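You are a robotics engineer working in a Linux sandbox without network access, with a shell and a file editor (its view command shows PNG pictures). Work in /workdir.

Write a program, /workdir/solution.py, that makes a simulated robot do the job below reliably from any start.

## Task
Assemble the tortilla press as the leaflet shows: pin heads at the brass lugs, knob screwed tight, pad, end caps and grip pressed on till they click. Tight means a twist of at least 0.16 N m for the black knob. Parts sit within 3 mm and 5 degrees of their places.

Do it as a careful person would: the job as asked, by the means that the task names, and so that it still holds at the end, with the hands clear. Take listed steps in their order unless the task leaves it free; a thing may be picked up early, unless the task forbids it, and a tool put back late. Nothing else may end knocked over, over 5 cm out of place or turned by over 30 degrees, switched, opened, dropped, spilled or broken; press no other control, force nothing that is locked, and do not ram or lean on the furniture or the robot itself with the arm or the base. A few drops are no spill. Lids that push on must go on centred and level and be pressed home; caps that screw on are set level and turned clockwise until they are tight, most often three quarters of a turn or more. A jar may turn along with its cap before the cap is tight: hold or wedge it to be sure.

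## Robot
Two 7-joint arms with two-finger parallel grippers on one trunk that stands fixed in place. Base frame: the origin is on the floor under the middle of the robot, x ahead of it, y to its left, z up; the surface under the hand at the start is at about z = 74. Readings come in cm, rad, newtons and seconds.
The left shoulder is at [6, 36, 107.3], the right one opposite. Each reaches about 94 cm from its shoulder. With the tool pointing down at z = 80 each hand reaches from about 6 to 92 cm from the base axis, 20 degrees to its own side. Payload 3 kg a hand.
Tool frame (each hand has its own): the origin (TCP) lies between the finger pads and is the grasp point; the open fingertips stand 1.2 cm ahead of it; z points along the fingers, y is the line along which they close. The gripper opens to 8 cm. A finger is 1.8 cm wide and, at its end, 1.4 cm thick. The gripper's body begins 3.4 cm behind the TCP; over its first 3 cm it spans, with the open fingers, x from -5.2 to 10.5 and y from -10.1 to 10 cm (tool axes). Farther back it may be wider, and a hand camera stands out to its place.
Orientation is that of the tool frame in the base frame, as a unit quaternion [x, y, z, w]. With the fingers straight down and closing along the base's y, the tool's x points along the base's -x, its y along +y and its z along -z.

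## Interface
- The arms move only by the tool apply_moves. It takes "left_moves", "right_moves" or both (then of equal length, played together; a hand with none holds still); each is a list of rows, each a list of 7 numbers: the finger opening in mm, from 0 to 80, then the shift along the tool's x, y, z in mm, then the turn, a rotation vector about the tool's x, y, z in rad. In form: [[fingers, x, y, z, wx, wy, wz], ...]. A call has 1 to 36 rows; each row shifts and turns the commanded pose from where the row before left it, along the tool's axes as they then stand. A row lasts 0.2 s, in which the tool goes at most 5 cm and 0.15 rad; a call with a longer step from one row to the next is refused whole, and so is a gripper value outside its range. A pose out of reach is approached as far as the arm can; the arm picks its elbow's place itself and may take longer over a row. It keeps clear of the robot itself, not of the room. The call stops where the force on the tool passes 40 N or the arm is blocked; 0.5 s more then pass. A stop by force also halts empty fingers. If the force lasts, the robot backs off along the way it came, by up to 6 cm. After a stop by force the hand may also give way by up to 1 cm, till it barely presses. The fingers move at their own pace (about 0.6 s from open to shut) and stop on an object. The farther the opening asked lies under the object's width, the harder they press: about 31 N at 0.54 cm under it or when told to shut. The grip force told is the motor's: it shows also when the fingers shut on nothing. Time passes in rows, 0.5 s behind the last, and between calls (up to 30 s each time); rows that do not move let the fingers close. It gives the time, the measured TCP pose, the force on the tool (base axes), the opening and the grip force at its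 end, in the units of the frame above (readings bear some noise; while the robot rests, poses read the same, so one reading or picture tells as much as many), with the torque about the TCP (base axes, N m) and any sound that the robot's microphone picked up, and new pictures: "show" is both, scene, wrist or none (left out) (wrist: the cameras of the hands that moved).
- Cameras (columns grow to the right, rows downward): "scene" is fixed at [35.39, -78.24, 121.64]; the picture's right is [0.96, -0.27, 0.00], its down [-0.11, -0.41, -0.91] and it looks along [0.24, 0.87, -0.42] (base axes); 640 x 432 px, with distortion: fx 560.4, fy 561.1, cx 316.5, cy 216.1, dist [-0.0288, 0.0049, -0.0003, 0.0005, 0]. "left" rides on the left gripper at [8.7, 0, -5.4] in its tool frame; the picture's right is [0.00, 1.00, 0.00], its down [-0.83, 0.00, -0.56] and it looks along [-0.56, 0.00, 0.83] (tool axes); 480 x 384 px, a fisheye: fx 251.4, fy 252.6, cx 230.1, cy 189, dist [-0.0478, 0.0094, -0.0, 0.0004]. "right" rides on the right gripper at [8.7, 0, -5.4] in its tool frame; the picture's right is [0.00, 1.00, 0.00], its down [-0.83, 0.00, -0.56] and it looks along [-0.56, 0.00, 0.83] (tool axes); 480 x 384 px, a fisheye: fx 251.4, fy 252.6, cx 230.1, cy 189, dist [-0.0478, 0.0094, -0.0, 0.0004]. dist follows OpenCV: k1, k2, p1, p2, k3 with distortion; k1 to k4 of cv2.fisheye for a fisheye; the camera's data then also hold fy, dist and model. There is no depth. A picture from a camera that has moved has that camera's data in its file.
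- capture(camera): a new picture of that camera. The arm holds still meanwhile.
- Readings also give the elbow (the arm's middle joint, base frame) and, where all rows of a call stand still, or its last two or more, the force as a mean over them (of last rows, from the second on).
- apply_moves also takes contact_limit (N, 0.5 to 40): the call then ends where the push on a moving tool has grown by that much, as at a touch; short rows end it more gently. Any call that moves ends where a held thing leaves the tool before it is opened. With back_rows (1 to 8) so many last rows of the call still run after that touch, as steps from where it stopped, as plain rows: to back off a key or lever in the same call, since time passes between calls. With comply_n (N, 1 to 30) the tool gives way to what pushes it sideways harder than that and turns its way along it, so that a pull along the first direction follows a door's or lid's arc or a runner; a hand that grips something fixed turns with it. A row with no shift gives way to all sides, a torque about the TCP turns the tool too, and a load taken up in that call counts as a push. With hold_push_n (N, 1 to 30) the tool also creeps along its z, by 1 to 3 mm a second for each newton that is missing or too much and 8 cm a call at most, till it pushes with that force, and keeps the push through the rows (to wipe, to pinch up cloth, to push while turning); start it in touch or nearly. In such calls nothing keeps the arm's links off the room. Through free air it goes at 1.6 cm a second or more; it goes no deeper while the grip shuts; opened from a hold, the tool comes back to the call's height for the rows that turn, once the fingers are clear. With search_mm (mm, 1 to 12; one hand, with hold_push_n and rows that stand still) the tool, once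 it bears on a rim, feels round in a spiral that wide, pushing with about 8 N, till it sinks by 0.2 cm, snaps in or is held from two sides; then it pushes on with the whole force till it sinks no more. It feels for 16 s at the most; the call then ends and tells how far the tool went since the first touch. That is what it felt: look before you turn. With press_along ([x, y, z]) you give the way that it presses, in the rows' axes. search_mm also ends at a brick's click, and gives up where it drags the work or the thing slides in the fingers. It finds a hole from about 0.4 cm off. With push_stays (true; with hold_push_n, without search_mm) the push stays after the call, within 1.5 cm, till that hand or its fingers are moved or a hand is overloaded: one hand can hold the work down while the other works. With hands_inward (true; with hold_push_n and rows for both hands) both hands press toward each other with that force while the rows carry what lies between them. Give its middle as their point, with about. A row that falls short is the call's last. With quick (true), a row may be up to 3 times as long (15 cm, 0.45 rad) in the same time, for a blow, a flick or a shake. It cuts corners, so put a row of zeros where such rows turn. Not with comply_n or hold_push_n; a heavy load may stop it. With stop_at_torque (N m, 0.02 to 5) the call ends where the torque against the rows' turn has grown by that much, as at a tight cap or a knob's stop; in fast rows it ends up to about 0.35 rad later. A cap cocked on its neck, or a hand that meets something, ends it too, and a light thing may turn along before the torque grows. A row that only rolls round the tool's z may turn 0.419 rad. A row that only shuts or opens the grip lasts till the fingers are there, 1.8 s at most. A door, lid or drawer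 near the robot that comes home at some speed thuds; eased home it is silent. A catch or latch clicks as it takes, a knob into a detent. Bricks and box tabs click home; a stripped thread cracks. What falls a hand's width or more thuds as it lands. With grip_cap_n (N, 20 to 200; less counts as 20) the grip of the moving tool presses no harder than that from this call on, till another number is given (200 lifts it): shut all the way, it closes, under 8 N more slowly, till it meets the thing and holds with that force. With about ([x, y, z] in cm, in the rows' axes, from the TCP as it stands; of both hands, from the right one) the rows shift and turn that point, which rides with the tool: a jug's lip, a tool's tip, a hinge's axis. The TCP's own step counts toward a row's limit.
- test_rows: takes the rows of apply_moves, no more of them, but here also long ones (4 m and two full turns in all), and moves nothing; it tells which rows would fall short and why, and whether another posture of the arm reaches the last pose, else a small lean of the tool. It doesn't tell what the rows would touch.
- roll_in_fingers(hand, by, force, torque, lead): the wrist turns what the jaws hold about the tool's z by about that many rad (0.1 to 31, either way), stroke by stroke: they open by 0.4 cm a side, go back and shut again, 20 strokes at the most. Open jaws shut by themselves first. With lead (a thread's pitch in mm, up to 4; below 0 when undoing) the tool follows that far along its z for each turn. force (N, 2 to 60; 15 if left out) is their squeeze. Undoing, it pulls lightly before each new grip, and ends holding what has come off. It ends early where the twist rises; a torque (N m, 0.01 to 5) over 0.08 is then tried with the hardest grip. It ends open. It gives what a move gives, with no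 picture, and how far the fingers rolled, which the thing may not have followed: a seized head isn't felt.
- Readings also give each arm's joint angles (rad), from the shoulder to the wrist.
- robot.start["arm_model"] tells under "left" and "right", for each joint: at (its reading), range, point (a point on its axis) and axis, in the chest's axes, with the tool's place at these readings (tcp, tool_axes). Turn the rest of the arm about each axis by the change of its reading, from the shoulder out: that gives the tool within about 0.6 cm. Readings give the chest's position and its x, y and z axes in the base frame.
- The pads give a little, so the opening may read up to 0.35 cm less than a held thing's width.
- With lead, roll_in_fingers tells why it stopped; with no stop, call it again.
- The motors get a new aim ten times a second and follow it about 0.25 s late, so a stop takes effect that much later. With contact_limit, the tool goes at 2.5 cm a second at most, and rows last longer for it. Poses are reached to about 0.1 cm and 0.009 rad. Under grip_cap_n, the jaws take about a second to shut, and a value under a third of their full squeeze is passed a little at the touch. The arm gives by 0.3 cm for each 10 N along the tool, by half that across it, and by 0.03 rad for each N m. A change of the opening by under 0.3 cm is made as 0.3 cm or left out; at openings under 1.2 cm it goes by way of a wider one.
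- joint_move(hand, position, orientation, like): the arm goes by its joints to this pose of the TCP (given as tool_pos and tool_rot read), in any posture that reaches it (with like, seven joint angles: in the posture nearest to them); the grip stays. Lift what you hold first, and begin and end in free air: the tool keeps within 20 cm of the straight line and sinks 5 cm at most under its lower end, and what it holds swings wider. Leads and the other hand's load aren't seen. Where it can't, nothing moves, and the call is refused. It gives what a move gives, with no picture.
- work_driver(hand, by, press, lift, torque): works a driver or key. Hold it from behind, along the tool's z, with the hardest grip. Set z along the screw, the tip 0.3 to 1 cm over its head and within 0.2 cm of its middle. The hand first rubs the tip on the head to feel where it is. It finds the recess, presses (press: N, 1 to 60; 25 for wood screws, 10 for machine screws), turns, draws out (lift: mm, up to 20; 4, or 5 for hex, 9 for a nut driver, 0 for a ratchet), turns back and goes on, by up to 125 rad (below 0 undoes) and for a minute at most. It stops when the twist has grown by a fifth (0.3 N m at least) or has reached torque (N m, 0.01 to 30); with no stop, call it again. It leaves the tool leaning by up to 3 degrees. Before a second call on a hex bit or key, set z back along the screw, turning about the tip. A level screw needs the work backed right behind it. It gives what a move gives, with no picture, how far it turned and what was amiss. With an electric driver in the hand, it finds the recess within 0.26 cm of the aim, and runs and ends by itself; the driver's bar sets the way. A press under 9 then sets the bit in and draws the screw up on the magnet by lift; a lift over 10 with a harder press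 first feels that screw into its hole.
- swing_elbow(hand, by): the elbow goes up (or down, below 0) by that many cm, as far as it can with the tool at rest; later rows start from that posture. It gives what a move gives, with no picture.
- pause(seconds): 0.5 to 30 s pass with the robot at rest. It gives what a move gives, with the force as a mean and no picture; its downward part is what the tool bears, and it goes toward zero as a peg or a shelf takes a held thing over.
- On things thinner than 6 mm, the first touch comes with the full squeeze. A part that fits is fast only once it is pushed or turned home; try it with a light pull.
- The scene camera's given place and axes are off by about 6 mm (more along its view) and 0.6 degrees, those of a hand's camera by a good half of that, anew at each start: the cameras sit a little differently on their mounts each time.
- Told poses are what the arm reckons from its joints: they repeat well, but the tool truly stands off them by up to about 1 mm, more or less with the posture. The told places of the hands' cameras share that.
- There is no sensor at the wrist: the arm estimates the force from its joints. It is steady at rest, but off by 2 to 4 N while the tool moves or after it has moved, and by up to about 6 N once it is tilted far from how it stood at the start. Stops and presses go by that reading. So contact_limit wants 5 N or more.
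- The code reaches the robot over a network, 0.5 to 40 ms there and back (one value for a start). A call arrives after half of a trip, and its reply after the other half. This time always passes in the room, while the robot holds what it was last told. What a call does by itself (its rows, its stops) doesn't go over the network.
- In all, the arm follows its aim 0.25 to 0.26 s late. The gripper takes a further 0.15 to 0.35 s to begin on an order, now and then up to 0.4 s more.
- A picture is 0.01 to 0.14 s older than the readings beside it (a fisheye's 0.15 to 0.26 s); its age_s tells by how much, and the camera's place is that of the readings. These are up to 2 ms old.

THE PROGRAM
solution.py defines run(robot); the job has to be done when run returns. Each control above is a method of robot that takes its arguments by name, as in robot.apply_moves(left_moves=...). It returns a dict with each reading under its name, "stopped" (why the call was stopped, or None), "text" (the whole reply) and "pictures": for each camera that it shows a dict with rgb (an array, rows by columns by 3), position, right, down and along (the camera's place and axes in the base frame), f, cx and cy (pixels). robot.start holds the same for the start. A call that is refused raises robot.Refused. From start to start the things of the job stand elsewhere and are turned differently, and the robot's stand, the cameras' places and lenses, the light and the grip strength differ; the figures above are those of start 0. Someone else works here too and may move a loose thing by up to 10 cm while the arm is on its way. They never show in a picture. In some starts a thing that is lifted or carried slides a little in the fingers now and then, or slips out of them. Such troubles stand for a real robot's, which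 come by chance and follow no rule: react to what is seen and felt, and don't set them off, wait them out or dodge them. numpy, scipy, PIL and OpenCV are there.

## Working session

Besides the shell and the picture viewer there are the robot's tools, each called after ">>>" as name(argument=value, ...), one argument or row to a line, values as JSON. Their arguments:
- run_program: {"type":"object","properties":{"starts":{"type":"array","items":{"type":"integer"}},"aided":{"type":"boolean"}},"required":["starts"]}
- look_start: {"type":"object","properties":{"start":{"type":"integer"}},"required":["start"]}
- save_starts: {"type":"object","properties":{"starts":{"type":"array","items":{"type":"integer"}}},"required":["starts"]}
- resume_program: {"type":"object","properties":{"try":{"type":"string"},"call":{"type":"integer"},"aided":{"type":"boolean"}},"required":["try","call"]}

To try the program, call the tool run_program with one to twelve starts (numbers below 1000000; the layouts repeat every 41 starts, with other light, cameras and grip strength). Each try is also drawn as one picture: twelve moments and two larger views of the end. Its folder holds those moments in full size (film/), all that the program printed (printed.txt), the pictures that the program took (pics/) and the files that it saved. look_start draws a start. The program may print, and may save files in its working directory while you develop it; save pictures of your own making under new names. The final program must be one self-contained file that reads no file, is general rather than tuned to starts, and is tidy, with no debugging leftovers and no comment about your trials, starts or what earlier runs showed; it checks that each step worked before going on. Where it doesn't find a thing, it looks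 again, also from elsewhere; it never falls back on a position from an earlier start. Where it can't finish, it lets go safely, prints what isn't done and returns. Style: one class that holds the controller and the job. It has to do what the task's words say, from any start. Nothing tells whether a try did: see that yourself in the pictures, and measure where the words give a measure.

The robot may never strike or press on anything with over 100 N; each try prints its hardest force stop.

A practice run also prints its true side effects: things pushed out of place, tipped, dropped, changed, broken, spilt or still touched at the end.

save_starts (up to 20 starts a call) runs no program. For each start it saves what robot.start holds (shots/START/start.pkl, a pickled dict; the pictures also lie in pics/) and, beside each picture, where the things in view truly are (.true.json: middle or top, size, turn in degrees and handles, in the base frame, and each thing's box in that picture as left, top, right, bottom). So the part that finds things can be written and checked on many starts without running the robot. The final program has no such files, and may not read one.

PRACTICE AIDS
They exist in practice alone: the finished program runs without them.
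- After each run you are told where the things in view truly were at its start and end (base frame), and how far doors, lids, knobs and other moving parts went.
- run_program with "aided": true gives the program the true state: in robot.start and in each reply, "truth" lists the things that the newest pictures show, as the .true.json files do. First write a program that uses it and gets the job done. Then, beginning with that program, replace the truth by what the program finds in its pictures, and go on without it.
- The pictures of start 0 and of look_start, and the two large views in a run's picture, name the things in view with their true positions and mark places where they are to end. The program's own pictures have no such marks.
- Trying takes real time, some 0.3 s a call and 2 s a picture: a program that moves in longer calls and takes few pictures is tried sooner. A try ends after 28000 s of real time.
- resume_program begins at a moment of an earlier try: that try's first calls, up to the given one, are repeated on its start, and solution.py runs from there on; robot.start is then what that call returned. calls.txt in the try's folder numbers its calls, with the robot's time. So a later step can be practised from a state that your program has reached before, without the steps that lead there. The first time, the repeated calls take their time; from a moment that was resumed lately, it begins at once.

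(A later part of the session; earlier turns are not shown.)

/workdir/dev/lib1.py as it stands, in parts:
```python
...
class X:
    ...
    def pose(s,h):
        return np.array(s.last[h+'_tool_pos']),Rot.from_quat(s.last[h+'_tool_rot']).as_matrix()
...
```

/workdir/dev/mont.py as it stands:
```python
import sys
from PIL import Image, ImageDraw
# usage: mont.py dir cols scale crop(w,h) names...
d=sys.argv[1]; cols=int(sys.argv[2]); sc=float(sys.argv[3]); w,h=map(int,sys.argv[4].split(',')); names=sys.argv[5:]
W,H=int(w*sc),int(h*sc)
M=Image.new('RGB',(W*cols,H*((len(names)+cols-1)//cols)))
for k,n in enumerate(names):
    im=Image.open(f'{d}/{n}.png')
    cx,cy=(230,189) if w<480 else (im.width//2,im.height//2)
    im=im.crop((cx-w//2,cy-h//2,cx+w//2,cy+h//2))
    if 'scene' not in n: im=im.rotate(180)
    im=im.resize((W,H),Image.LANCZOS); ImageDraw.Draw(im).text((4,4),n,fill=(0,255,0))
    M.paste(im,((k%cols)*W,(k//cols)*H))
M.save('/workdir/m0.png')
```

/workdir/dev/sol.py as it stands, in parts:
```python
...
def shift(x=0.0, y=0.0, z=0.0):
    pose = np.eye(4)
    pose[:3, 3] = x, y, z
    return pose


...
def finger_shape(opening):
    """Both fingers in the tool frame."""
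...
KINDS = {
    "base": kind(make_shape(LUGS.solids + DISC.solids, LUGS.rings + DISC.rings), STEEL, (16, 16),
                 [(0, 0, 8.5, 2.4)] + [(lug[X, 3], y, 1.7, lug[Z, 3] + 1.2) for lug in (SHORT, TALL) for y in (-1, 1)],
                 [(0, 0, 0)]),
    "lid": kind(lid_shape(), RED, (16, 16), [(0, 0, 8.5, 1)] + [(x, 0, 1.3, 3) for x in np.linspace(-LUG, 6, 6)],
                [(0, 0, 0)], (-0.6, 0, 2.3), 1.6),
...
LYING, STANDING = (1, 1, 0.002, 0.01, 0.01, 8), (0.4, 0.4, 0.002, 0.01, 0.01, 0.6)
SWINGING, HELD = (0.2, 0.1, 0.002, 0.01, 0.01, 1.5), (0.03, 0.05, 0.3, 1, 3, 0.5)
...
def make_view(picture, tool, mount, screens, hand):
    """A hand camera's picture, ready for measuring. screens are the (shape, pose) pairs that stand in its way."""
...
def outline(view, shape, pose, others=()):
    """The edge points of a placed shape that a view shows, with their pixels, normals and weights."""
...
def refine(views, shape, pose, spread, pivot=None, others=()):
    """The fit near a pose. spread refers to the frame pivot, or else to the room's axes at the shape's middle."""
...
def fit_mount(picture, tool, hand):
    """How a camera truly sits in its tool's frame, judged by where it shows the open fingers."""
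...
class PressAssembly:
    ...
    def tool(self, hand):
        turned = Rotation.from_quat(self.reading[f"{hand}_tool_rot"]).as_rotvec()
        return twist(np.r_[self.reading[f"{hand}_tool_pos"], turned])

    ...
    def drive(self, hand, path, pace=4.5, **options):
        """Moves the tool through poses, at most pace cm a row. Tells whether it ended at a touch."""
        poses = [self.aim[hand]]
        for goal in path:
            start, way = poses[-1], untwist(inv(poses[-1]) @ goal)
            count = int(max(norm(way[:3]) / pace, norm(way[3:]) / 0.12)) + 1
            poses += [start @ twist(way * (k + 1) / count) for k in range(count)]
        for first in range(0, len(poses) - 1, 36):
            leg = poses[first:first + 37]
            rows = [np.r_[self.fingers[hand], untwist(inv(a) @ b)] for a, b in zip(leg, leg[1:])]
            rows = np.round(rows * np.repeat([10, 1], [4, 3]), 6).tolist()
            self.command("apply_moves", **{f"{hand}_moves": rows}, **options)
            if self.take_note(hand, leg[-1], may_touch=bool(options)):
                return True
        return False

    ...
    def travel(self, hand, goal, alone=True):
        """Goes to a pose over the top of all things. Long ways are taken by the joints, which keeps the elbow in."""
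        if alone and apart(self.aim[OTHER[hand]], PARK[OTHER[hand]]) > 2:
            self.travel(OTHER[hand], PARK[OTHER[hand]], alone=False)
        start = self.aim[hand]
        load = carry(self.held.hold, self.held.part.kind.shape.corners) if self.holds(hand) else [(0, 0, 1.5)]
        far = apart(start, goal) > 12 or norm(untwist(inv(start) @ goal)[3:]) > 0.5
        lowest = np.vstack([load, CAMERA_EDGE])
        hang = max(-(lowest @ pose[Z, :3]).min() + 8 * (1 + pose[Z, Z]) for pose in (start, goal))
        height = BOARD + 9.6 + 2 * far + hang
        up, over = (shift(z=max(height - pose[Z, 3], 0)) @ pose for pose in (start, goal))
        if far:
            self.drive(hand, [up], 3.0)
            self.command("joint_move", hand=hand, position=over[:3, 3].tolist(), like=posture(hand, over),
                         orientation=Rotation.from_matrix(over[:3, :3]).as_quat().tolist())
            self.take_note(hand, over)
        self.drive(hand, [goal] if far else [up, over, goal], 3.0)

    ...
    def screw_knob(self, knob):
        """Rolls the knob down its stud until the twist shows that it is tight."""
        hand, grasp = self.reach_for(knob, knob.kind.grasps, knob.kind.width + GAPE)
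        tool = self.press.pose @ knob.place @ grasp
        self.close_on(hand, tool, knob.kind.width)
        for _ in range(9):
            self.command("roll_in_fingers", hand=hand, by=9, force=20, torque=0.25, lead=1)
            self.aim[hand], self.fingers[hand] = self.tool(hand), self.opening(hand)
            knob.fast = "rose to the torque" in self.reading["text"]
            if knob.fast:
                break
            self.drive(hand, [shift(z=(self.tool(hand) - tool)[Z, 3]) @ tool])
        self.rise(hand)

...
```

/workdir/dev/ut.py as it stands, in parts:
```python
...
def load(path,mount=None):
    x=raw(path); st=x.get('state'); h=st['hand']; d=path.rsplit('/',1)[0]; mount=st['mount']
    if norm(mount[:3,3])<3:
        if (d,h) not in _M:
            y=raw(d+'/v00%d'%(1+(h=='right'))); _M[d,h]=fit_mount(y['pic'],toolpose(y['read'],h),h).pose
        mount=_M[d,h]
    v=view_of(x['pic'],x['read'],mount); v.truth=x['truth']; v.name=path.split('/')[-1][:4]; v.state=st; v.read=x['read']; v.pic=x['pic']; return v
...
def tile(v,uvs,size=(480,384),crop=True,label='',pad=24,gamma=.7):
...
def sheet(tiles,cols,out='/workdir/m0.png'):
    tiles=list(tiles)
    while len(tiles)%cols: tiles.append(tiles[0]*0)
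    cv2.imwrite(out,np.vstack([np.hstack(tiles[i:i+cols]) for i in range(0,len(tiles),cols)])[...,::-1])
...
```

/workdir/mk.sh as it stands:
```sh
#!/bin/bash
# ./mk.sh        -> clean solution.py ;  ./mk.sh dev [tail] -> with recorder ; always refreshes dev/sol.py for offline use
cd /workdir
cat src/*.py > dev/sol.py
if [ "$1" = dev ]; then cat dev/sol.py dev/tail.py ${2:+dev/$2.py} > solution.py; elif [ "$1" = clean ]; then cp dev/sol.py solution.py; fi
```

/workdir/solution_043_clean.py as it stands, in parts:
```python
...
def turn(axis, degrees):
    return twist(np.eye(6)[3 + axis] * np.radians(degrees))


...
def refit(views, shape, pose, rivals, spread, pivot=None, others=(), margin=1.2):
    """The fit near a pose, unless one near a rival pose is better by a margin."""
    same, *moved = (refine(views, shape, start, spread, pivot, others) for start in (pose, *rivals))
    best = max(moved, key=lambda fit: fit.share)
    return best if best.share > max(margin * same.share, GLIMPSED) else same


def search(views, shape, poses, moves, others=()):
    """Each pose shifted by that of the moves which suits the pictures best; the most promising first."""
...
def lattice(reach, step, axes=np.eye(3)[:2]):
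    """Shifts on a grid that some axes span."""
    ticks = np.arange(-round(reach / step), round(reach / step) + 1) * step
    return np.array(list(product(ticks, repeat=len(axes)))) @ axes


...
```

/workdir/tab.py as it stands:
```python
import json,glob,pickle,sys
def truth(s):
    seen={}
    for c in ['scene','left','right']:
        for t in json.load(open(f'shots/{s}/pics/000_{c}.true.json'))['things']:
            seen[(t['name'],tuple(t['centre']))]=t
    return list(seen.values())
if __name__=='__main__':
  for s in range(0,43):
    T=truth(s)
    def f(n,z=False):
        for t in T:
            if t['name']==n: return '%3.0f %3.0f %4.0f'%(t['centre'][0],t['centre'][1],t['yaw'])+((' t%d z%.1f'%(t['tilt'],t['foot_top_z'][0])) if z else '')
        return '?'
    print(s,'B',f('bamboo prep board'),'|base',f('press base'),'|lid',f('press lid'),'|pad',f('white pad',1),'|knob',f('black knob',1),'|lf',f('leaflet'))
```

```bash
cd /workdir && ls runs/044_start5034/pics/*.png | xargs -n1 basename | sed 's/.png//' | sort -n | awk -F_ '$1>340 && $1<640' | tr '\n' ' '; echo; awk 'NR>=380 && NR<=560' runs/044_start5034/calls.txt | sed 's/apply_moves/a/; s/joint_move/J/; s/roll_in_fingers/R/; s/ s / /' | tr '\n' ';'; echo; cat runs/044_start5034/pics/117_left.json | head -c 900; sed -n 262,284p src/b_seeing.py; sed -n 150,269p src/a_geometry.py
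```

```text
343_right 356_left 360_left 364_left 369_left 376_right 384_right 387_right 399_left 403_left 411_right 426_left 430_left 435_left 439_left 443_left 451_left 454_left 463_left 467_left 472_left 493_left 497_left 504_right 517_left 522_left 529_right 533_right 535_right 544_right 547_right 559_right 563_right 570_left 574_left 576_left 580_left 585_left 589_left 596_right 603_left 607_left 615_right 622_left 626_left 633_right 
380 701.0 a;381 701.8 a;382 706.6 J;383 707.4 a;384 708.5 a;385 710.1 a;386 712.2 J;387 712.9 a;388 714.0 a;389 714.8 a;390 719.3 J;391 720.0 a;392 721.1 a;393 723.4 a;394 725.3 J;395 726.2 a;396 727.3 a;397 728.9 a;398 731.1 a;399 732.5 a;400 733.8 a;401 734.9 a;402 738.3 J;403 739.0 a;404 740.1 a;405 742.1 a;406 744.2 a;407 745.3 a;408 747.1 a;409 764.8 a;410 766.3 a;411 768.6 a;412 769.6 a;413 771.4 J;414 772.1 a;415 773.2 a;416 773.9 a;417 778.8 J;418 779.5 a;419 780.6 a;420 783.0 a;421 787.8 J;422 788.5 a;423 789.6 a;424 791.8 a;425 792.5 a;426 794.6 a;427 796.4 a;428 828.0 R;429 833.2 a;430 865.4 R;431 870.5 a;432 902.9 R;433 908.0 a;434 940.4 R;435 945.6 a;436 961.7 R;437 963.0 a;438 964.4 a;439 965.8 J;440 966.5 a;441 967.6 a;442 968.4 a;443 973.3 J;444 974.0 a;445 975.1 a;446 977.0 a;447 981.3 J;448 982.0 a;449 983.1 a;450 985.9 J;451 986.6 a;452 987.7 a;453 989.7 a;454 991.8 a;455 993.1 a;456 993.8 a;457 995.1 a;458 997.5 a;459 998.4 a;460 1001.0 J;461 1001.7 a;462 1002.4 a;463 1005.1 J;464 1005.8 a;465 1006.9 a;466 1007.6 a;467 1012.5 J;468 1013.2 a;469 1014.3 a;470 1016.4 a;471 1020.7 J;472 1021.5 a;473 1022.8 a;474 1024.8 J;475 1025.5 a;476 1026.6 a;477 1027.4 a;478 1032.3 J;479 1033.0 a;480 1034.1 a;481 1038.4 a;482 1039.5 a;483 1041.1 a;484 1041.8 a;485 1043.9 a;486 1045.2 a;487 1046.6 a;488 1047.7 a;489 1052.3 J;490 1053.0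 a;491 1054.1 a;492 1056.0 a;493 1058.2 a;494 1059.3 a;495 1060.8 a;496 1061.5 a;497 1062.2 a;498 1069.4 a;499 1073.3 a;500 1074.6 a;501 1076.9 a;502 1078.2 a;503 1080.8 J;504 1081.5 a;505 1082.7 a;506 1083.4 a;507 1088.2 J;508 1088.9 a;509 1090.0 a;510 1092.0 a;511 1094.8 J;512 1095.5 a;513 1096.2 a;514 1098.8 J;515 1099.5 a;516 1100.6 a;517 1101.3 a;518 1106.2 J;519 1106.9 a;520 1108.0 a;521 1114.2 a;522 1115.3 a;523 1116.1 a;524 1120.9 J;525 1121.6 a;526 1122.7 a;527 1132.0 a;528 1135.8 J;529 1136.5 a;530 1137.6 a;531 1138.3 a;532 1141.2 J;533 1141.9 a;534 1143.0 a;535 1143.8 a;536 1145.2 J;537 1145.9 a;538 1146.7 a;539 1148.2 J;540 1148.9 a;541 1150.0 a;542 1176.5 a;543 1178.0 J;544 1178.7 a;545 1179.4 a;546 1182.2 J;547 1182.9 a;548 1184.0 a;549 1184.7 a;550 1187.0 J;551 1188.4 a;552 1189.5 a;553 1190.3 a;554 1192.4 J;555 1193.1 a;556 1193.8 a;557 1196.0 J;558 1196.7 a;559 1197.8 a;560 1226.9 a;
{"position": [48.28, 10.42, 96.79], "right": [0.5564, 0.8309, 0.0011], "down": [0.6866, -0.4605, 0.5626], "along": [0.4679, -0.3123, -0.8268], "f": 251.4, "cx": 230.1, "cy": 189.0, "fy": 252.6, "dist": [-0.0478, 0.0094, -0.0, 0.0004], "model": "fisheye", "age_s": 0.254}                  for yaw in np.linspace(0, 360, int(max(18, 8 * size)), endpoint=False)]
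        likely = search(views, shape, starts, lattice(1, 1 / 7) * (1.1 + 0.12 * size), others)
        fits += [refine(views, shape, pose, LYING, others=others) for pose in likely[:6 if size < 5 else 4]]
        if kind.outline[0] > 2 * kind.outline[1] and abs(rest[Z, X]) < 0.5:
            best = best_of(fits).pose
            spot, along = shift(*carry(best, shape.centre)[:2], ground + centre[Z]), unit(best[:3, X] * [1, 1, 0])
            for yaw in (0, 180):
                way = spot @ turn(Z, azimuth(along) + yaw) @ shift(*-centre) @ rest
                way = search(views, shape, [way], lattice(0.45 * size, 0.1, along[None]), others)[0]
                fits += [refine(views, shape, pose, LYING, others=others)
                         for pose in (way, hunt(views, shape, way, others))]
    return best_of(fits)


def apart_from(view, bodies):
    """The view without the edges that placed shapes account for."""
    ignored = view.ignored.copy()
    for shape, pose in bodies:
        edge = outline(view, shape, pose, [body for body in bodies if body[0] is not shape])
        for x, y in edge.pixels.round().astype(int):
            cv2.circle(ignored, (x, y), 3, 1, -1)
    return SimpleNamespace(**{**vars(view), "ignored": ignored})

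                       for side in (-1, 1) for low, below, high, above in pieces], step=0.6)


# The edges of the open fingers that stand out best in the hand's own camera.
FINGER_LINES = np.array([[(0.9, 4.12, 0.89), (0.9, 5.31, 0.89)], [(0.9, 4.91, -0.45), (0.9, 4.91, 0.75)],
                         [(0.9, 5.42, -0.4), (0.9, 5.42, 0.75)], [(-0.86, 4.12, -0.59), (-0.86, 4.72, -0.59)],
                         [(-0.66, 4.82, -0.59), (0.7, 4.82, -0.59)]])
FINGER_EDGES = make_shape([], [(ends * [1, side, 1], unit(np.array([1, 0, -1])))
                               for side in (-1, 1) for ends in FINGER_LINES])


# ---------------------------------------------------------------- the kit

TABLE, BOARD = 74.0, 75.4                # heights of the table top and of the board's top
BOARD_HALF = np.array([18.0, 41.0])
SLAB = make_shape([box(-18, 18, -41, 41, TABLE - BOARD, 0)], step=1.0)
LUG, LUG_SIDE = 10.4, 2.12               # a lug's distance from the base's middle, and its outer face
SHORT, TALL = shift(-LUG, 0, 3.85), shift(LUG, 0, 6.6)
STUD = (-2.0, -5.2)
UPRIGHT = np.eye(4)
DOWN = turn(Y, 180)                      # the tool pointing down, its camera toward -x
FLIPS = np.array([DOWN, turn(Z, 180) @ DOWN])

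# How a part's colour stands out from wood, as weights of log(G), log(R/G) and log(G/B).
RED, BLACK, WHITE = (0, 2.5, 0), (-1.3, -1.3, -0.4), (1, -1, -3)
STEEL, BROWN = (0, -2, -4), (-2, 3, 0)


def lugs_shape():
    solids, rings = [box(LUG - 0.75, LUG + 0.75, -0.86, 0.86, 2.15, 5.77)], []
    for x, _, z in (SHORT[:3, 3], TALL[:3, 3]):
        solids.append(box(np.sign(x) * 8, x + np.sign(x) * 1.18, -LUG_SIDE, LUG_SIDE, 1.2, 2.15))
        arch = [(x - 1.18, 2.15), (x + 1.18, 2.15), *circle(1.18, 24, (x, z + 0.03))[:13]]
        for side in (-1, 1):
            solids.append(prism(Y, arch, side * 0.86, side * LUG_SIDE))
            rings += [ring(Y, side * LUG_SIDE, side, 0.43, (x, z)), ring(Y, side * 0.86, -side, 0.43, (x, z))]
    return make_shape(solids, rings)


LUGS, DISC = lugs_shape(), make_shape([lathe(Z, [(1.2, 8.49), (2.15, 8.49)], 72)], [ring(Z, 2.38, 1, 8.23, n=72)])


def lid_shape():
    solids = [lathe(Z, [(0, 8.46), (0.76, 8.46)], 72), lathe(Z, [(0.76, 7.42), (1, 7.42)], 72),
              box(-7, 7, -0.8, 0.8, 1, 2.75), box(1 - LUG, -7, -0.8, 0.8, 1, 2.18),
              prism(Y, circle(1.1, 24, (-LUG, 1.45)), -0.8, 0.8), lathe(Z, [(1, 0.3), (2.15, 0.3)], 16, STUD)]
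    solids += [box(x - 0.22, x + 0.22, -0.8, 0.8, 2.75, 3.0) for x in (-2.33, 1.35)]
    return make_shape(solids, [ring(Y, side * 0.8, side, 0.43, (-LUG, 1.45)) for side in (-1, 1)])


def kind(shape, colour, outline, posts, rests, grasp=(0, 0, 0), width=0.0, yaws=(0, 180), even=False):
    """A kind of part. outline: its length and width from above; posts: (x, y, radius, top) of upright
    cylinders that hold it; rests: (height, roll, pitch) of the ways it may lie, the wanted one first;
    grasp: where the TCP takes it, width: the opening then, and yaws: the hand's turns on it, the best
    first; even: whether it is the same for all those turns."""
    return SimpleNamespace(
        shape=shape, colour=np.array(colour, np.float32), outline=outline, posts=np.array(posts, float), width=width,
        rests=[shift(z=height) @ turn(X, roll) @ turn(Y, pitch) for height, roll, pitch in rests], even=even,
        grasps=np.array([shift(*grasp) @ turn(Z, yaw) @ DOWN for yaw in yaws]))


KINDS = {
    "base": kind(make_shape(LUGS.solids + DISC.solids, LUGS.rings + DISC.rings), STEEL, (16, 16),
                 [(0, 0, 8.5, 2.4)] + [(lug[X, 3], y, 1.7, lug[Z, 3] + 1.2) for lug in (SHORT, TALL) for y in (-1, 1)],
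                 [(0, 0, 0)]),
    "lid": kind(lid_shape(), RED, (16, 16), [(0, 0, 8.5, 1)] + [(x, 0, 1.3, 3) for x in np.linspace(-LUG, 6, 6)],
                [(0, 0, 0)], (-0.6, 0, 2.3), 1.6),
    "pin": kind(make_shape([lathe(X, [(-1.12, 0.78), (-0.98, 0.89), (0, 0.89)]),
                            lathe(X, [(0, 0.35), (5.33, 0.35), (5.77, 0.18)])]),
                STEEL, (7.4, 1.2), [(-0.5, 0, 1.1, 0.9), (2, 0, 0.8, 0.4), (4.8, 0, 1, 0.4)],
                [(1.6, 0, 0), (0.9, 0, 5.6)], (-0.95, 0, 0.62), 1.7),
    "cap": kind(make_shape([prism(X, circle(0.89, 6), -0.88, 0.88)], [ring(X, 0.88, 1, 0.4)], 0.15),
                BLACK, (2.1, 2.1), [(0, 0, 1.3, 0.8)], [(0.8, 0, 0), (0.9, 0, 90), (0.9, 0, -90)],
                (-0.15, 0, 0.68), 1.72, (180,)),
    "pad": kind(make_shape([box(-1.5, 1.5, -1.15, 1.15, 1.25, 1.8), box(-1.5, 1.5, -1.15, -0.85, 0, 1.25),
                            box(-1.5, 1.5, 0.85, 1.15, 0, 1.25)], step=0.2),
                WHITE, (3, 3), [(0, 0, 1.9, 1.8)], [(0, 0, 0), (1.15, 90, 0), (1.8, 180, 0), (1.5, 0, 90)],
                (0, 0, 1.7), 2.25, even=True),
    "knob": kind(make_shape([lathe(Z, [(0.8, 1.55), (2.58, 1.55), (2.8, 1.4)]), lathe(Z, [(0, 1.0), (0.8, 1.0)])],
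                            [ring(Z, 0, -1, 0.35)]),
                 BLACK, (3.4, 3.4), [(0, 0, 1.7, 2.8)], [(0, 0, 0), (1.57, 90, 0), (2.8, 180, 0)],
                 (0, 0, 2.0), 3.17, range(0, 360, 45), even=True),
    "lever": kind(make_shape([box(-7.4, 11.4, -0.8, 0.8, -0.8, 0.8),
                              lathe(X, [(-11.4, 0.3), (-11, 0.55), (-7.4, 0.55)])],
                             [ring(Y, side * 0.8, side, 0.43, (LUG, 0)) for side in (-1, 1)]),
                  STEEL, (23, 1.8), [(x, 0, 1.1, 0.8) for x in np.linspace(-10.6, 10.6, 13)],
                  [(0.8, 0, 0), (0.8, 90, 0)], (3.0, 0, 0.55), 1.58),
    "grip": kind(make_shape([prism(X, circle(1.407, 8, phase=0.5), -4.25, 4.25)], [ring(X, 4.25, 1, 0.6)]),
                 BROWN, (8.8, 2.8), [(x, 0, 1.5, 1.3) for x in (-3.2, -1.1, 1.1, 3.2)],
                 [(1.3, 0, 0), (4.25, 0, 90), (4.25, 0, -90)], (0.5, 0, 0.3), 2.57),
}
CRADLE = np.array([(1.0, 0, 1.2, 0.2), (4.3, 0, 1.2, 0.2)])     # the posts on which a pin waits
AHEAD, BELOW = (1, 0, 0), (0, 0, -1)


def step(name, host, seat, way, entry, joint):
    """A step of the leaflet: the part goes along way, in its own axes, to the seat on its host. It first meets
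    the host entry cm before that; joint is that place. seat and joint are in the base's frame."""
    return SimpleNamespace(name=name, kind=KINDS[name], host=host, seat=seat, way=np.array(way), entry=entry,
                           joint=joint)


def hinge(lug, roll):
    """The steps for a pin and its cap. Both are rolled about their axis, which keeps the fingers off the lid's rim."""
    return [step("pin", "base", lug @ shift(y=-LUG_SIDE) @ turn(Y, roll) @ turn(Z, 90), AHEAD, 5.8, lug),
            step("cap", "base", lug @ shift(0, 3.51, -0.07) @ turn(Y, roll) @ turn(Z, -90), AHEAD, 1.05, lug)]


LID, LEVER = shift(z=2.4), shift(z=6.6)
STEPS = [step("lid", "base", LID, BELOW, 2.3, SHORT),
         *hinge(SHORT, -7),
         step("pad", "lid", LID @ shift(-0.5, 0, 1.48), BELOW, 1.55, LID @ shift(-0.5, 0, 2.7)),
         step("knob", "lid", LID @ shift(*STUD, 1.45), BELOW, 0.6, LID @ shift(*STUD, 2)),
         step("lever", "base", LEVER, BELOW, 2.0, TALL),
         *hinge(TALL, 0),
         step("grip", "lever", LEVER @ shift(-11.65), AHEAD, 4.0, LEVER @ shift(-11.4))]
PLAY = {"lid": (4, 0, 2.7), "lever": (-6, 0, 0.4)}      # the parts that can swing a little, and where to pinch them
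BEHIND_HEAD = -9.9                       # how far before its seat a cap is when it has passed the pin's head
# How a second hand may stand behind the tall lugs; by leaning it makes room for the first.
BACKSTOPS = np.array([shift(LUG + 2.25, 0, 6.0) @ turn(X, roll) @ flip for roll in (0, -14, 14) for flip in FLIPS])
```

```bash
cd /workdir && ./py dev/mont.py runs/044_start5034/pics 4 0.8 480,384 533_right 535_right 544_right 547_right 559_right 563_right 570_left 574_left 576_left 580_left 585_left 589_left 596_right 603_left 607_left 615_right && ls runs/044_start5034/pics/*.png | xargs -n1 basename | sed 's/.png//' | sort -n | tail -2
```

```text
1876_left
1883_right
```

View /workdir/m0.png

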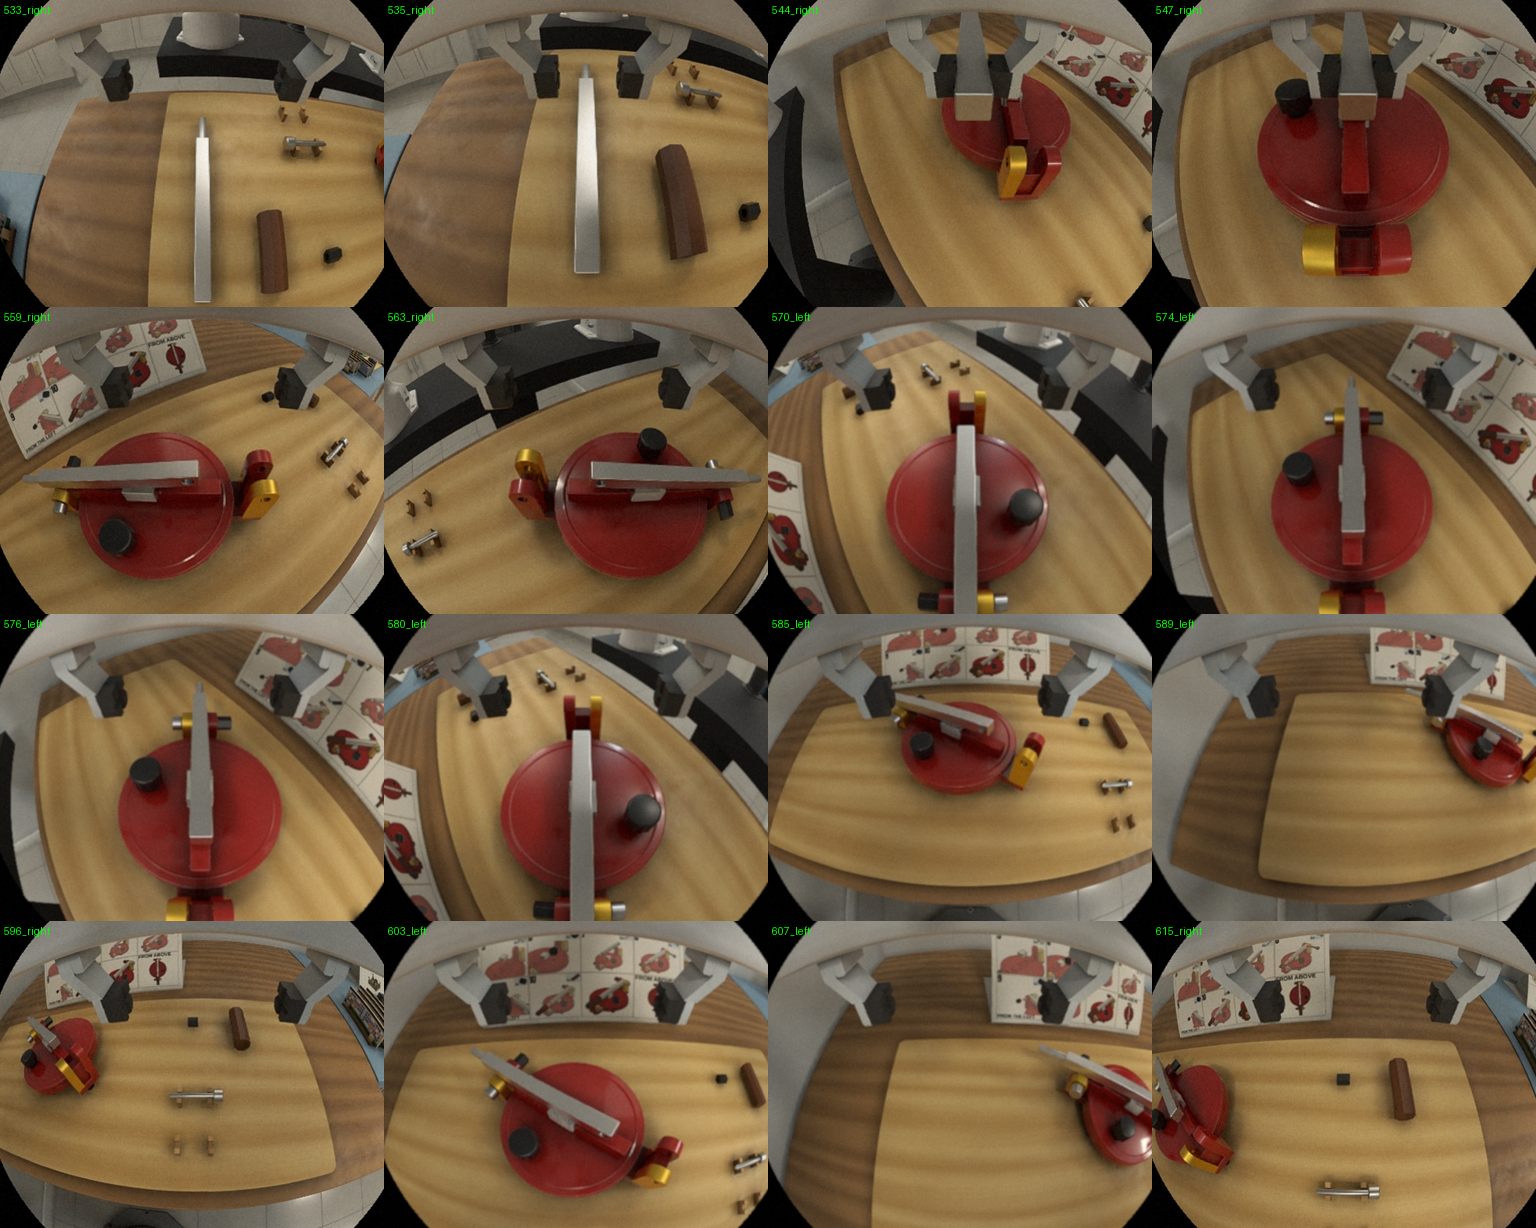

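```bash
cd /workdir && cat dev/ut.py | head -60; for n in 529_right 533_right 535_right 544_right; do python3 -c "
import json,numpy as np
j=json.load(open('runs/044_start5034/pics/$n.json'))
r,d,a=[np.array(j[k]) for k in ('right','down','along')]
x=-0.83*d-0.56*a; z=-0.56*d+0.83*a
print('$n', np.round(np.array(j['position'])-8.7*x+5.4*z,2), np.round(x,2))"; done
```

```text
import sys,pickle,glob,time,json
sys.path.insert(0,'/workdir/dev'); sys.path.insert(0,'/workdir')
from sol import *
np.set_printoptions(precision=2,suppress=True,linewidth=170)
def toolpose(r,h):
    T=np.eye(4); T[:3,3]=r[h+'_tool_pos']; T[:3,:3]=Rotation.from_quat(r[h+'_tool_rot']).as_matrix(); return T
def view_of(pic,r,mount=None):
    h=min(('left','right'),key=lambda h:norm(np.array(r[h+'_tool_pos'])-pic['position']))
    T=toolpose(r,h)
    if mount is None: mount=fit_mount(pic,T,h).pose
    v=make_view(pic,T,mount,[(finger_shape(r[h+"_opening"]),T)],h); v.rgb=pic['rgb']; v.hand=h; v.tool=T; v.opening=r[h+'_opening']; return v
_M={}
def raw(path):
    x=pickle.load(open(path if path.endswith('.pkl') else path+'.pkl','rb'))
    if x['pic']['rgb'].ndim<3: x['pic']['rgb']=cv2.imdecode(x['pic']['rgb'],1)
    return x
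def load(path,mount=None):
    x=raw(path); st=x.get('state'); h=st['hand']; d=path.rsplit('/',1)[0]; mount=st['mount']
    if norm(mount[:3,3])<3:
        if (d,h) not in _M:
            y=raw(d+'/v00%d'%(1+(h=='right'))); _M[d,h]=fit_mount(y['pic'],toolpose(y['read'],h),h).pose
        mount=_M[d,h]
    v=view_of(x['pic'],x['read'],mount); v.truth=x['truth']; v.name=path.split('/')[-1][:4]; v.state=st; v.read=x['read']; v.pic=x['pic']; return v
def V(run,*ns,mount=None):
    d=glob.glob('/workdir/runs/%03d_*'%run)[0] if isinstance(run,int) else '/workdir/runs/'+(run if 'start' in run else run.replace('_','_start'))
    return [load('%s/v%03d'%(d,n),mount) for n in ns]
DEG=np.repeat([1,57.3],3)
def start_views(s):
    r=pickle.load(open(f'/workdir/shots/{s}/start.pkl','rb')); vs=[view_of(r['pictures'][h],r) for h in('left','right')]
    for v in vs: v.name=f'{s}{v.hand[0]}'
    return vs
def tile(v,uvs,size=(480,384),crop=True,label='',pad=24,gamma=.7):
    cols=[(0,255,0),(255,0,255),(0,255,255),(255,255,0)]
    if not isinstance(uvs,list): uvs=[uvs]
    al=np.vstack(uvs[:1]) if uvs else np.zeros((0,2)); al=al[(al[:,0]>0)&(al[:,0]<480)&(al[:,1]>0)&(al[:,1]<384)]
    if crop and len(al)>1: c=(al.min(0)+al.max(0))/2; k=(np.array(size)/(al.max(0)-al.min(0)+pad)).min()
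    else: c=np.array([240,192]); k=size[0]/480
    A=np.array([[-k,0,size[0]/2+k*c[0]],[0,-k,size[1]/2+k*c[1]]])
    t=cv2.warpAffine((255*(v.rgb/255.)**gamma).astype(np.uint8),A,size,flags=cv2.INTER_CUBIC)
    for i,uv in enumerate(uvs):
        for u in uv@A[:,:2].T+A[:,2]:
            x,y=int(round(u[0])),int(round(u[1]))
            if 0<=x<size[0]-1 and 0<=y<size[1]-1: t[y:y+1+(k>2),x:x+1+(k>2)]=cols[i%4]
    cv2.putText(t,(getattr(v,'name','')+' '+label),(3,13),0,.42,(255,255,0)); return t
def sheet(tiles,cols,out='/workdir/m0.png'):
    tiles=list(tiles)
    while len(tiles)%cols: tiles.append(tiles[0]*0)
    cv2.imwrite(out,np.vstack([np.hstack(tiles[i:i+cols]) for i in range(0,len(tiles),cols)])[...,::-1])
import os; os.chdir('/workdir')
from tab import truth
NAMES={'board':'bamboo prep board','base':'press base','lid':'press lid','lever':'press lever','grip':'wooden grip','knob':'black knob','pad':'white pad','pin':'steel pin','cap':'black end cap'}
def things(T,name): return [t for t in T if t['name']==NAMES[name]]
def err(name,pose,T):
    """error of the centre and of yaw against the nearest true thing"""
    c=carry(pose,KINDS[name].shape.centre); ts=things(T,name)
    if not ts: return None,None,None
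    t=min(ts,key=lambda t:norm(c-t['centre'])); ax=pose[:3,0]
    return c-t['centre'],(np.degrees(np.arctan2(ax[1],ax[0]))-t['yaw']-90+180)%360-180,t
def restof(name,pose): return int(np.argmax([r[2,:3]@pose[2,:3] for r in KINDS[name].rests]))
def true_pose(name,t):
529_right [ 51.09 -38.34  91.07] [-1.  0. -0.]
533_right [ 50.98 -38.36  91.06] [ 1.  0. -0.]
535_right [ 53.97 -38.39  84.21] [ 1.    0.   -0.01]
544_right [42.67 -4.43 89.99] [-0.55 -0.84 -0.  ]
```

```bash
cd /workdir && ./mk.sh lib && cat > dev/t_5034.py <<'E'
from ut import *
from PIL import Image
def clean_view(d,n,mount=None,opening=8.0):
    j=json.load(open(f'{d}/pics/{n}.json')); j['rgb']=np.array(Image.open(f'{d}/pics/{n}.png').convert('RGB'))
    cam=np.eye(4); cam[:3]=np.column_stack([j[k] for k in ('right','down','along','position')])
    m=np.eye(4); s,c=0.5592,0.829; m[:3]=np.column_stack([[0,1,0],[-c,0,-s],[-s,0,c],[8.7,0,-5.4]])
    T=cam@inv(m); h=n.split('_')[1]
    if mount is None: mount=fit_mount(j,T,h).pose
    v=make_view(j,T,mount,[(finger_shape(opening),T)],h); v.rgb=j['rgb']; v.name=n; v.mount=mount; return v
if __name__=='__main__':
    d='runs/044_start5034'
    a=clean_view(d,'529_right'); b=clean_view(d,'533_right',a.mount); c=clean_view(d,'535_right',a.mount,3.08)
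    e=clean_view(d,'544_right',a.mount,1.58); f=clean_view(d,'547_right',a.mount,1.58)
    L=KINDS['lever']; pose=shift(51,-38.5,76.2); ts=[]
    for v in (a,b,c):
        fit=refine([v],L.shape,pose,LYING); print(v.name,fit.share,fit.ends,fit.pose[:3,3]); ts.append(tile(v,outline(v,L.shape,pose).pixels,crop=False))
    for v in (e,f):
        p=v.tool@inv(L.grasps[0]); 
        for s in np.arange(-8,3.1,1):
            fit=refine([v],L.shape,p@shift(s),HELD,v.tool); print(v.name,s,'%.2f %.2f'%(fit.share,fit.ends),end=' | ')
        print(); ts.append(tile(v,[outline(v,L.shape,p).pixels,outline(v,L.shape,p@shift(-6.4)).pixels],crop=False))
    sheet(ts,3)
E
./py dev/t_5034.py
```

```text
529_right 0.577415781948726 0.4417515212535749 [ 51.18 -38.4   76.2 ]
533_right 0.6023587616739898 0.29835606832886274 [ 51.05 -38.35  76.2 ]
535_right 0.6627478701240431 0.5654831818184418 [ 50.91 -38.33  76.2 ]
544_right -8.0 0.13 0.00 | 544_right -7.0 0.15 0.07 | 544_right -6.0 0.14 0.01 | 544_right -5.0 0.16 0.02 | 544_right -4.0 0.16 0.01 | 544_right -3.0 0.17 0.02 | 544_right -2.0 0.18 0.00 | 544_right -1.0 0.19 0.00 | 544_right 0.0 0.22 0.00 | 544_right 1.0 0.22 0.00 | 544_right 2.0 0.12 0.01 | 544_right 3.0 0.12 0.03 | 
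547_right -8.0 0.10 0.01 | 547_right -7.0 0.10 0.05 | 547_right -6.0 0.10 0.01 | 547_right -5.0 0.12 0.01 | 547_right -4.0 0.13 0.01 | 547_right -3.0 0.14 0.01 | 547_right -2.0 0.15 0.01 | 547_right -1.0 0.16 0.02 | 547_right 0.0 0.18 0.00 | 547_right 1.0 0.19 0.00 | 547_right 2.0 0.23 0.42 | 547_right 3.0 0.27 0.21 | 
```

View /workdir/m0.png

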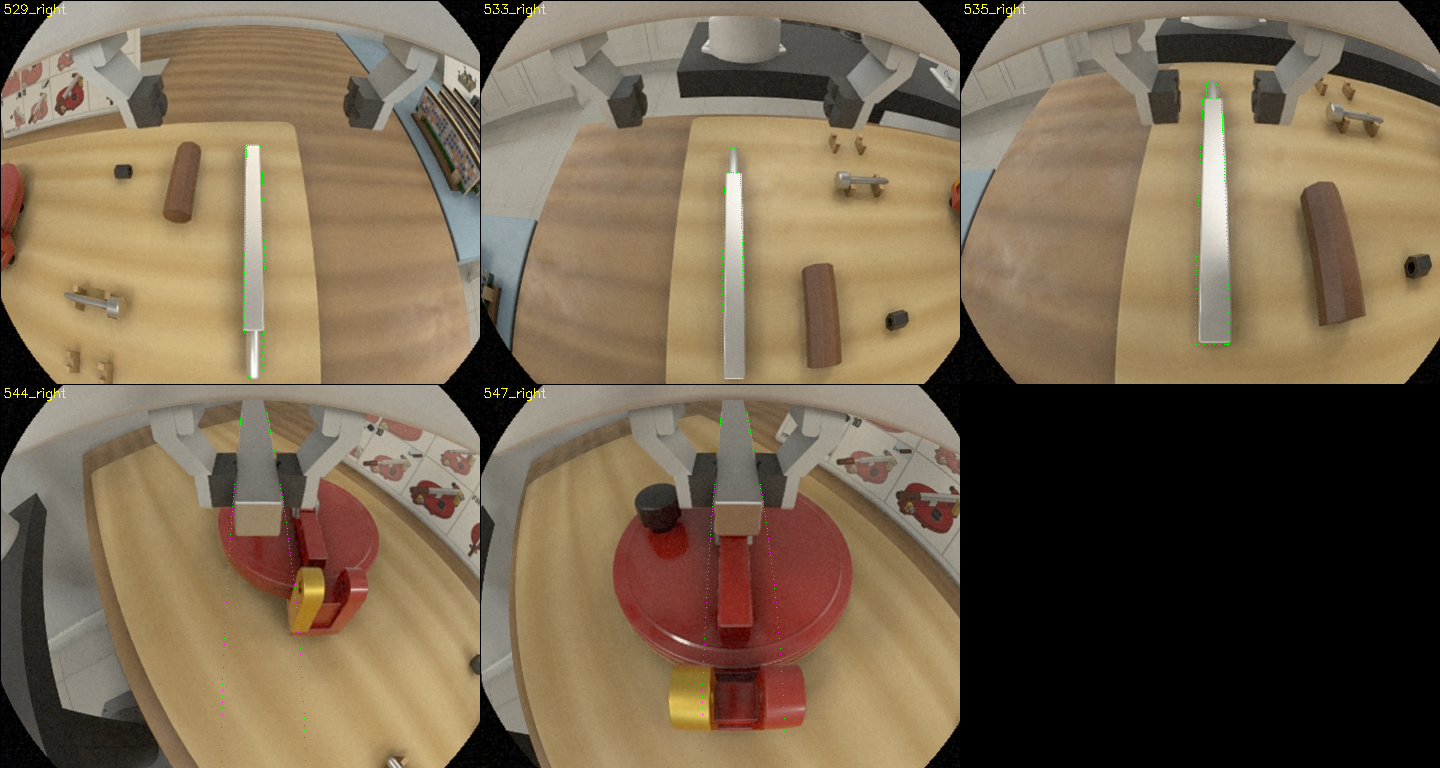

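```bash
cd /workdir
cat > dev/t_ends.py <<'E'
from ut import *
from t_5034 import clean_view
import re
from multiprocessing import Pool
def probe(v,name,hold,others):
    shape=KINDS[name].shape; tool=v.tool; t=time.time()
    tilted=[tool@turn(Y,p)@hold for p in range(-12,13,2)]
    slid=search([v],shape,tilted,lattice(1.2,0.06,tool[:3,[Z]].T),others)
    fit=refit([v],shape,tool@hold,slid[:2],HELD,tool,others)
    drawn=search([v],shape,[fit.pose@shift(x) for x in range(-10,11)],lattice(0.6,0.1,fit.pose[:3,[X]].T),others)
    fits=[refine([v],shape,p,HELD,tool,others) for p in drawn[:3]]
    b=max(fits,key=lambda f:f.share)
    return '%s same %.2f %.2f | best %.2f %.2f dx %.2f  side %d t %.1f'%(v.name,fit.share,fit.ends,b.share,b.ends,(inv(fit.pose)@b.pose)[0,3],np.sign(hold[0,0]),time.time()-t)
def job(a):
    d,n=a; v=load(d+'/'+n); st=v.state
    if not st['held'] or st['held'][0]!='lever': return None
    others=[(KINDS['base'].shape,st['press'])]
    return d[-8:]+' '+probe(v,'lever',st['held'][2],others)
if __name__=='__main__':
    d='runs/044_start5034'; a=clean_view(d,'529_right')
    for n in ('544_right','547_right'): print(probe(clean_view(d,n,a.mount,1.58),'lever',inv(KINDS['lever'].grasps[1]),[]))
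    jobs=[]
    for d in sorted(glob.glob('runs/04[1-3]_*')+glob.glob('runs/03[78]_*')):
        try: L=open(d+'/log.txt').read()
        except: continue
        for m in re.finditer(r'> (?:line_up lever|pick \w+ lever)(.*?)> (?:lower|locate|recover)',L,re.S):
            jobs+=[(d,n) for n in re.findall(r'hold (v\d+)',m.group(1))]
    jobs=sorted(set(jobs)); print(len(jobs))
    with Pool(4) as p:
        for r in p.map(job,jobs):
            if r: print(r)
E
nproc; timeout 550 ./py dev/t_ends.py > /tmp/ends.txt; head -3 /tmp/ends.txt; tail -n +4 /tmp/ends.txt | awk '{print $13, $4, $5, $8, $9, $11, $1, $2}' | sort -k1,1n -k3,3n | awk '{printf "%s%s", $0, (NR%3?" || ":"\n")}'
```

```text
2
544_right same 0.16 0.01 | best 0.81 0.83 dx -6.48  side 1 t 0.1
547_right same 0.30 0.40 | best 0.73 0.71 dx -6.49  side 1 t 0.1
75
-1 0.66 0.00 0.69 0.00 0.90 _start18 v079 || -1 0.73 0.00 0.73 0.00 -0.00 _start26 v091 || -1 0.74 0.00 0.76 0.00 -0.40 _start33 v085
-1 0.77 0.00 0.79 0.00 0.40 _start33 v086 || -1 0.78 0.00 0.77 0.00 0.90 start855 v073 || -1 0.78 0.00 0.80 0.00 0.09 start835 v062
-1 0.79 0.00 0.78 0.00 0.90 _start25 v068 || -1 0.80 0.00 0.71 0.00 -2.00 start858 v065 || -1 0.80 0.00 0.81 0.00 0.10 start856 v071
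-1 0.80 0.00 0.81 0.00 0.30 _start19 v065 || -1 0.80 0.00 0.82 0.00 0.10 _start39 v055 || -1 0.81 0.00 0.82 0.00 0.80 start834 v075
-1 0.82 0.00 0.81 0.00 -0.10 _start19 v066 || -1 0.82 0.00 0.82 0.00 -0.20 start837 v071 || -1 0.82 0.00 0.82 0.00 0.80 _start24 v061
-1 0.82 0.00 0.82 0.00 0.90 start847 v072 || -1 0.82 0.00 0.83 0.00 -1.09 _start26 v092 || -1 0.82 0.00 0.83 0.00 0.01 _start25 v069
-1 0.83 0.00 0.83 0.00 0.20 start157 v064 || -1 0.83 0.00 0.83 0.00 0.80 _start39 v056 || -1 0.83 0.00 0.84 0.00 0.80 start840 v102
-1 0.83 0.00 0.85 0.00 0.30 start858 v066 || -1 0.84 0.00 0.84 0.00 -0.00 start157 v063 || -1 0.85 0.00 0.85 0.00 -0.40 _start18 v080
-1 0.85 0.00 0.85 0.00 0.30 _start24 v062 || -1 0.85 0.00 0.86 0.00 0.40 _start30 v090 || -1 0.86 0.00 0.86 0.00 0.20 start837 v072
-1 0.86 0.00 0.86 0.00 0.30 start834 v076 || -1 0.86 0.00 0.87 0.00 -0.80 start847 v073 || -1 0.69 0.03 0.78 0.00 0.50 start856 v072
-1 0.74 0.07 0.81 0.00 0.20 _start30 v089 || -1 0.73 0.14 0.74 0.22 0.40 start835 v063 || -1 0.67 0.17 0.64 0.15 0.01 _start39 v024
-1 0.71 0.18 0.78 0.00 0.80 start850 v092 || -1 0.80 0.21 0.79 0.20 -0.39 _start11 v066 || -1 0.59 0.25 0.56 0.06 -1.40 1_start3 v035
-1 0.73 0.28 0.74 0.27 -0.20 _start23 v063 || -1 0.80 0.32 0.83 0.00 0.90 start855 v074 || -1 0.72 0.35 0.72 0.35 0.00 _start31 v075
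-1 0.73 0.35 0.73 0.35 -0.10 _start31 v104 || -1 0.78 0.37 0.77 0.36 -0.39 _start11 v065 || -1 0.80 0.37 0.82 0.00 0.90 _start34 v111
-1 0.80 0.38 0.80 0.39 -0.20 _start28 v065 || -1 0.76 0.40 0.76 0.40 -0.10 _start23 v062 || -1 0.81 0.43 0.81 0.44 0.10 _start31 v076
-1 0.81 0.46 0.81 0.46 -0.20 _start31 v105 || -1 0.64 0.48 0.65 0.49 0.00 _start24 v045 || -1 0.83 0.49 0.83 0.49 -0.00 _start34 v077
-1 0.79 0.51 0.78 0.51 -0.10 _start34 v110 || -1 0.74 0.52 0.73 0.00 0.80 start840 v101 || -1 0.74 0.55 0.74 0.56 -0.10 _start28 v064
-1 0.80 0.56 0.79 0.56 -0.10 _start34 v076 || -1 0.85 0.57 0.85 0.56 -0.00 start850 v093 || 1 0.59 0.25 0.77 0.76 -0.03 _start21 v075
1 0.70 0.48 0.81 0.70 -0.01 _start29 v065 || 1 0.77 0.56 0.81 0.68 -0.14 _start40 v070 || 1 0.78 0.61 0.79 0.68 0.02 start842 v090
1 0.77 0.63 0.76 0.63 0.00 _start40 v069 || 1 0.78 0.70 0.78 0.70 0.00 start842 v089 || 1 0.80 0.70 0.80 0.71 0.00 start836 v060
1 0.81 0.70 0.81 0.69 0.00 _start32 v081 || 1 0.81 0.70 0.81 0.71 0.00 _start32 v072 || 1 0.81 0.72 0.82 0.73 -0.01 _start29 v066
1 0.85 0.72 0.85 0.72 -0.00 _start32 v082 || 1 0.83 0.74 0.84 0.75 -0.01 start283 v086 || 1 0.77 0.75 0.77 0.75 -0.01 _start21 v076
1 0.79 0.75 0.79 0.75 0.00 start836 v059 || 1 0.71 0.76 0.71 0.75 -0.00 start842 v086 || 1 0.71 0.76 0.71 0.77 -0.01 start842 v085
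1 0.85 0.76 0.85 0.75 0.00 _start32 v073 || 1 0.86 0.78 0.86 0.78 -0.00 start283 v087 || 1 0.85 0.81 0.86 0.82 -0.01 start849 v076
1 0.87 0.82 0.87 0.82 -0.00 start849 v077 || 1 0.87 0.83 0.87 0.83 -0.00 _start37 v063 || 1 0.88 0.83 0.88 0.83 0.00 _start37 v064
```

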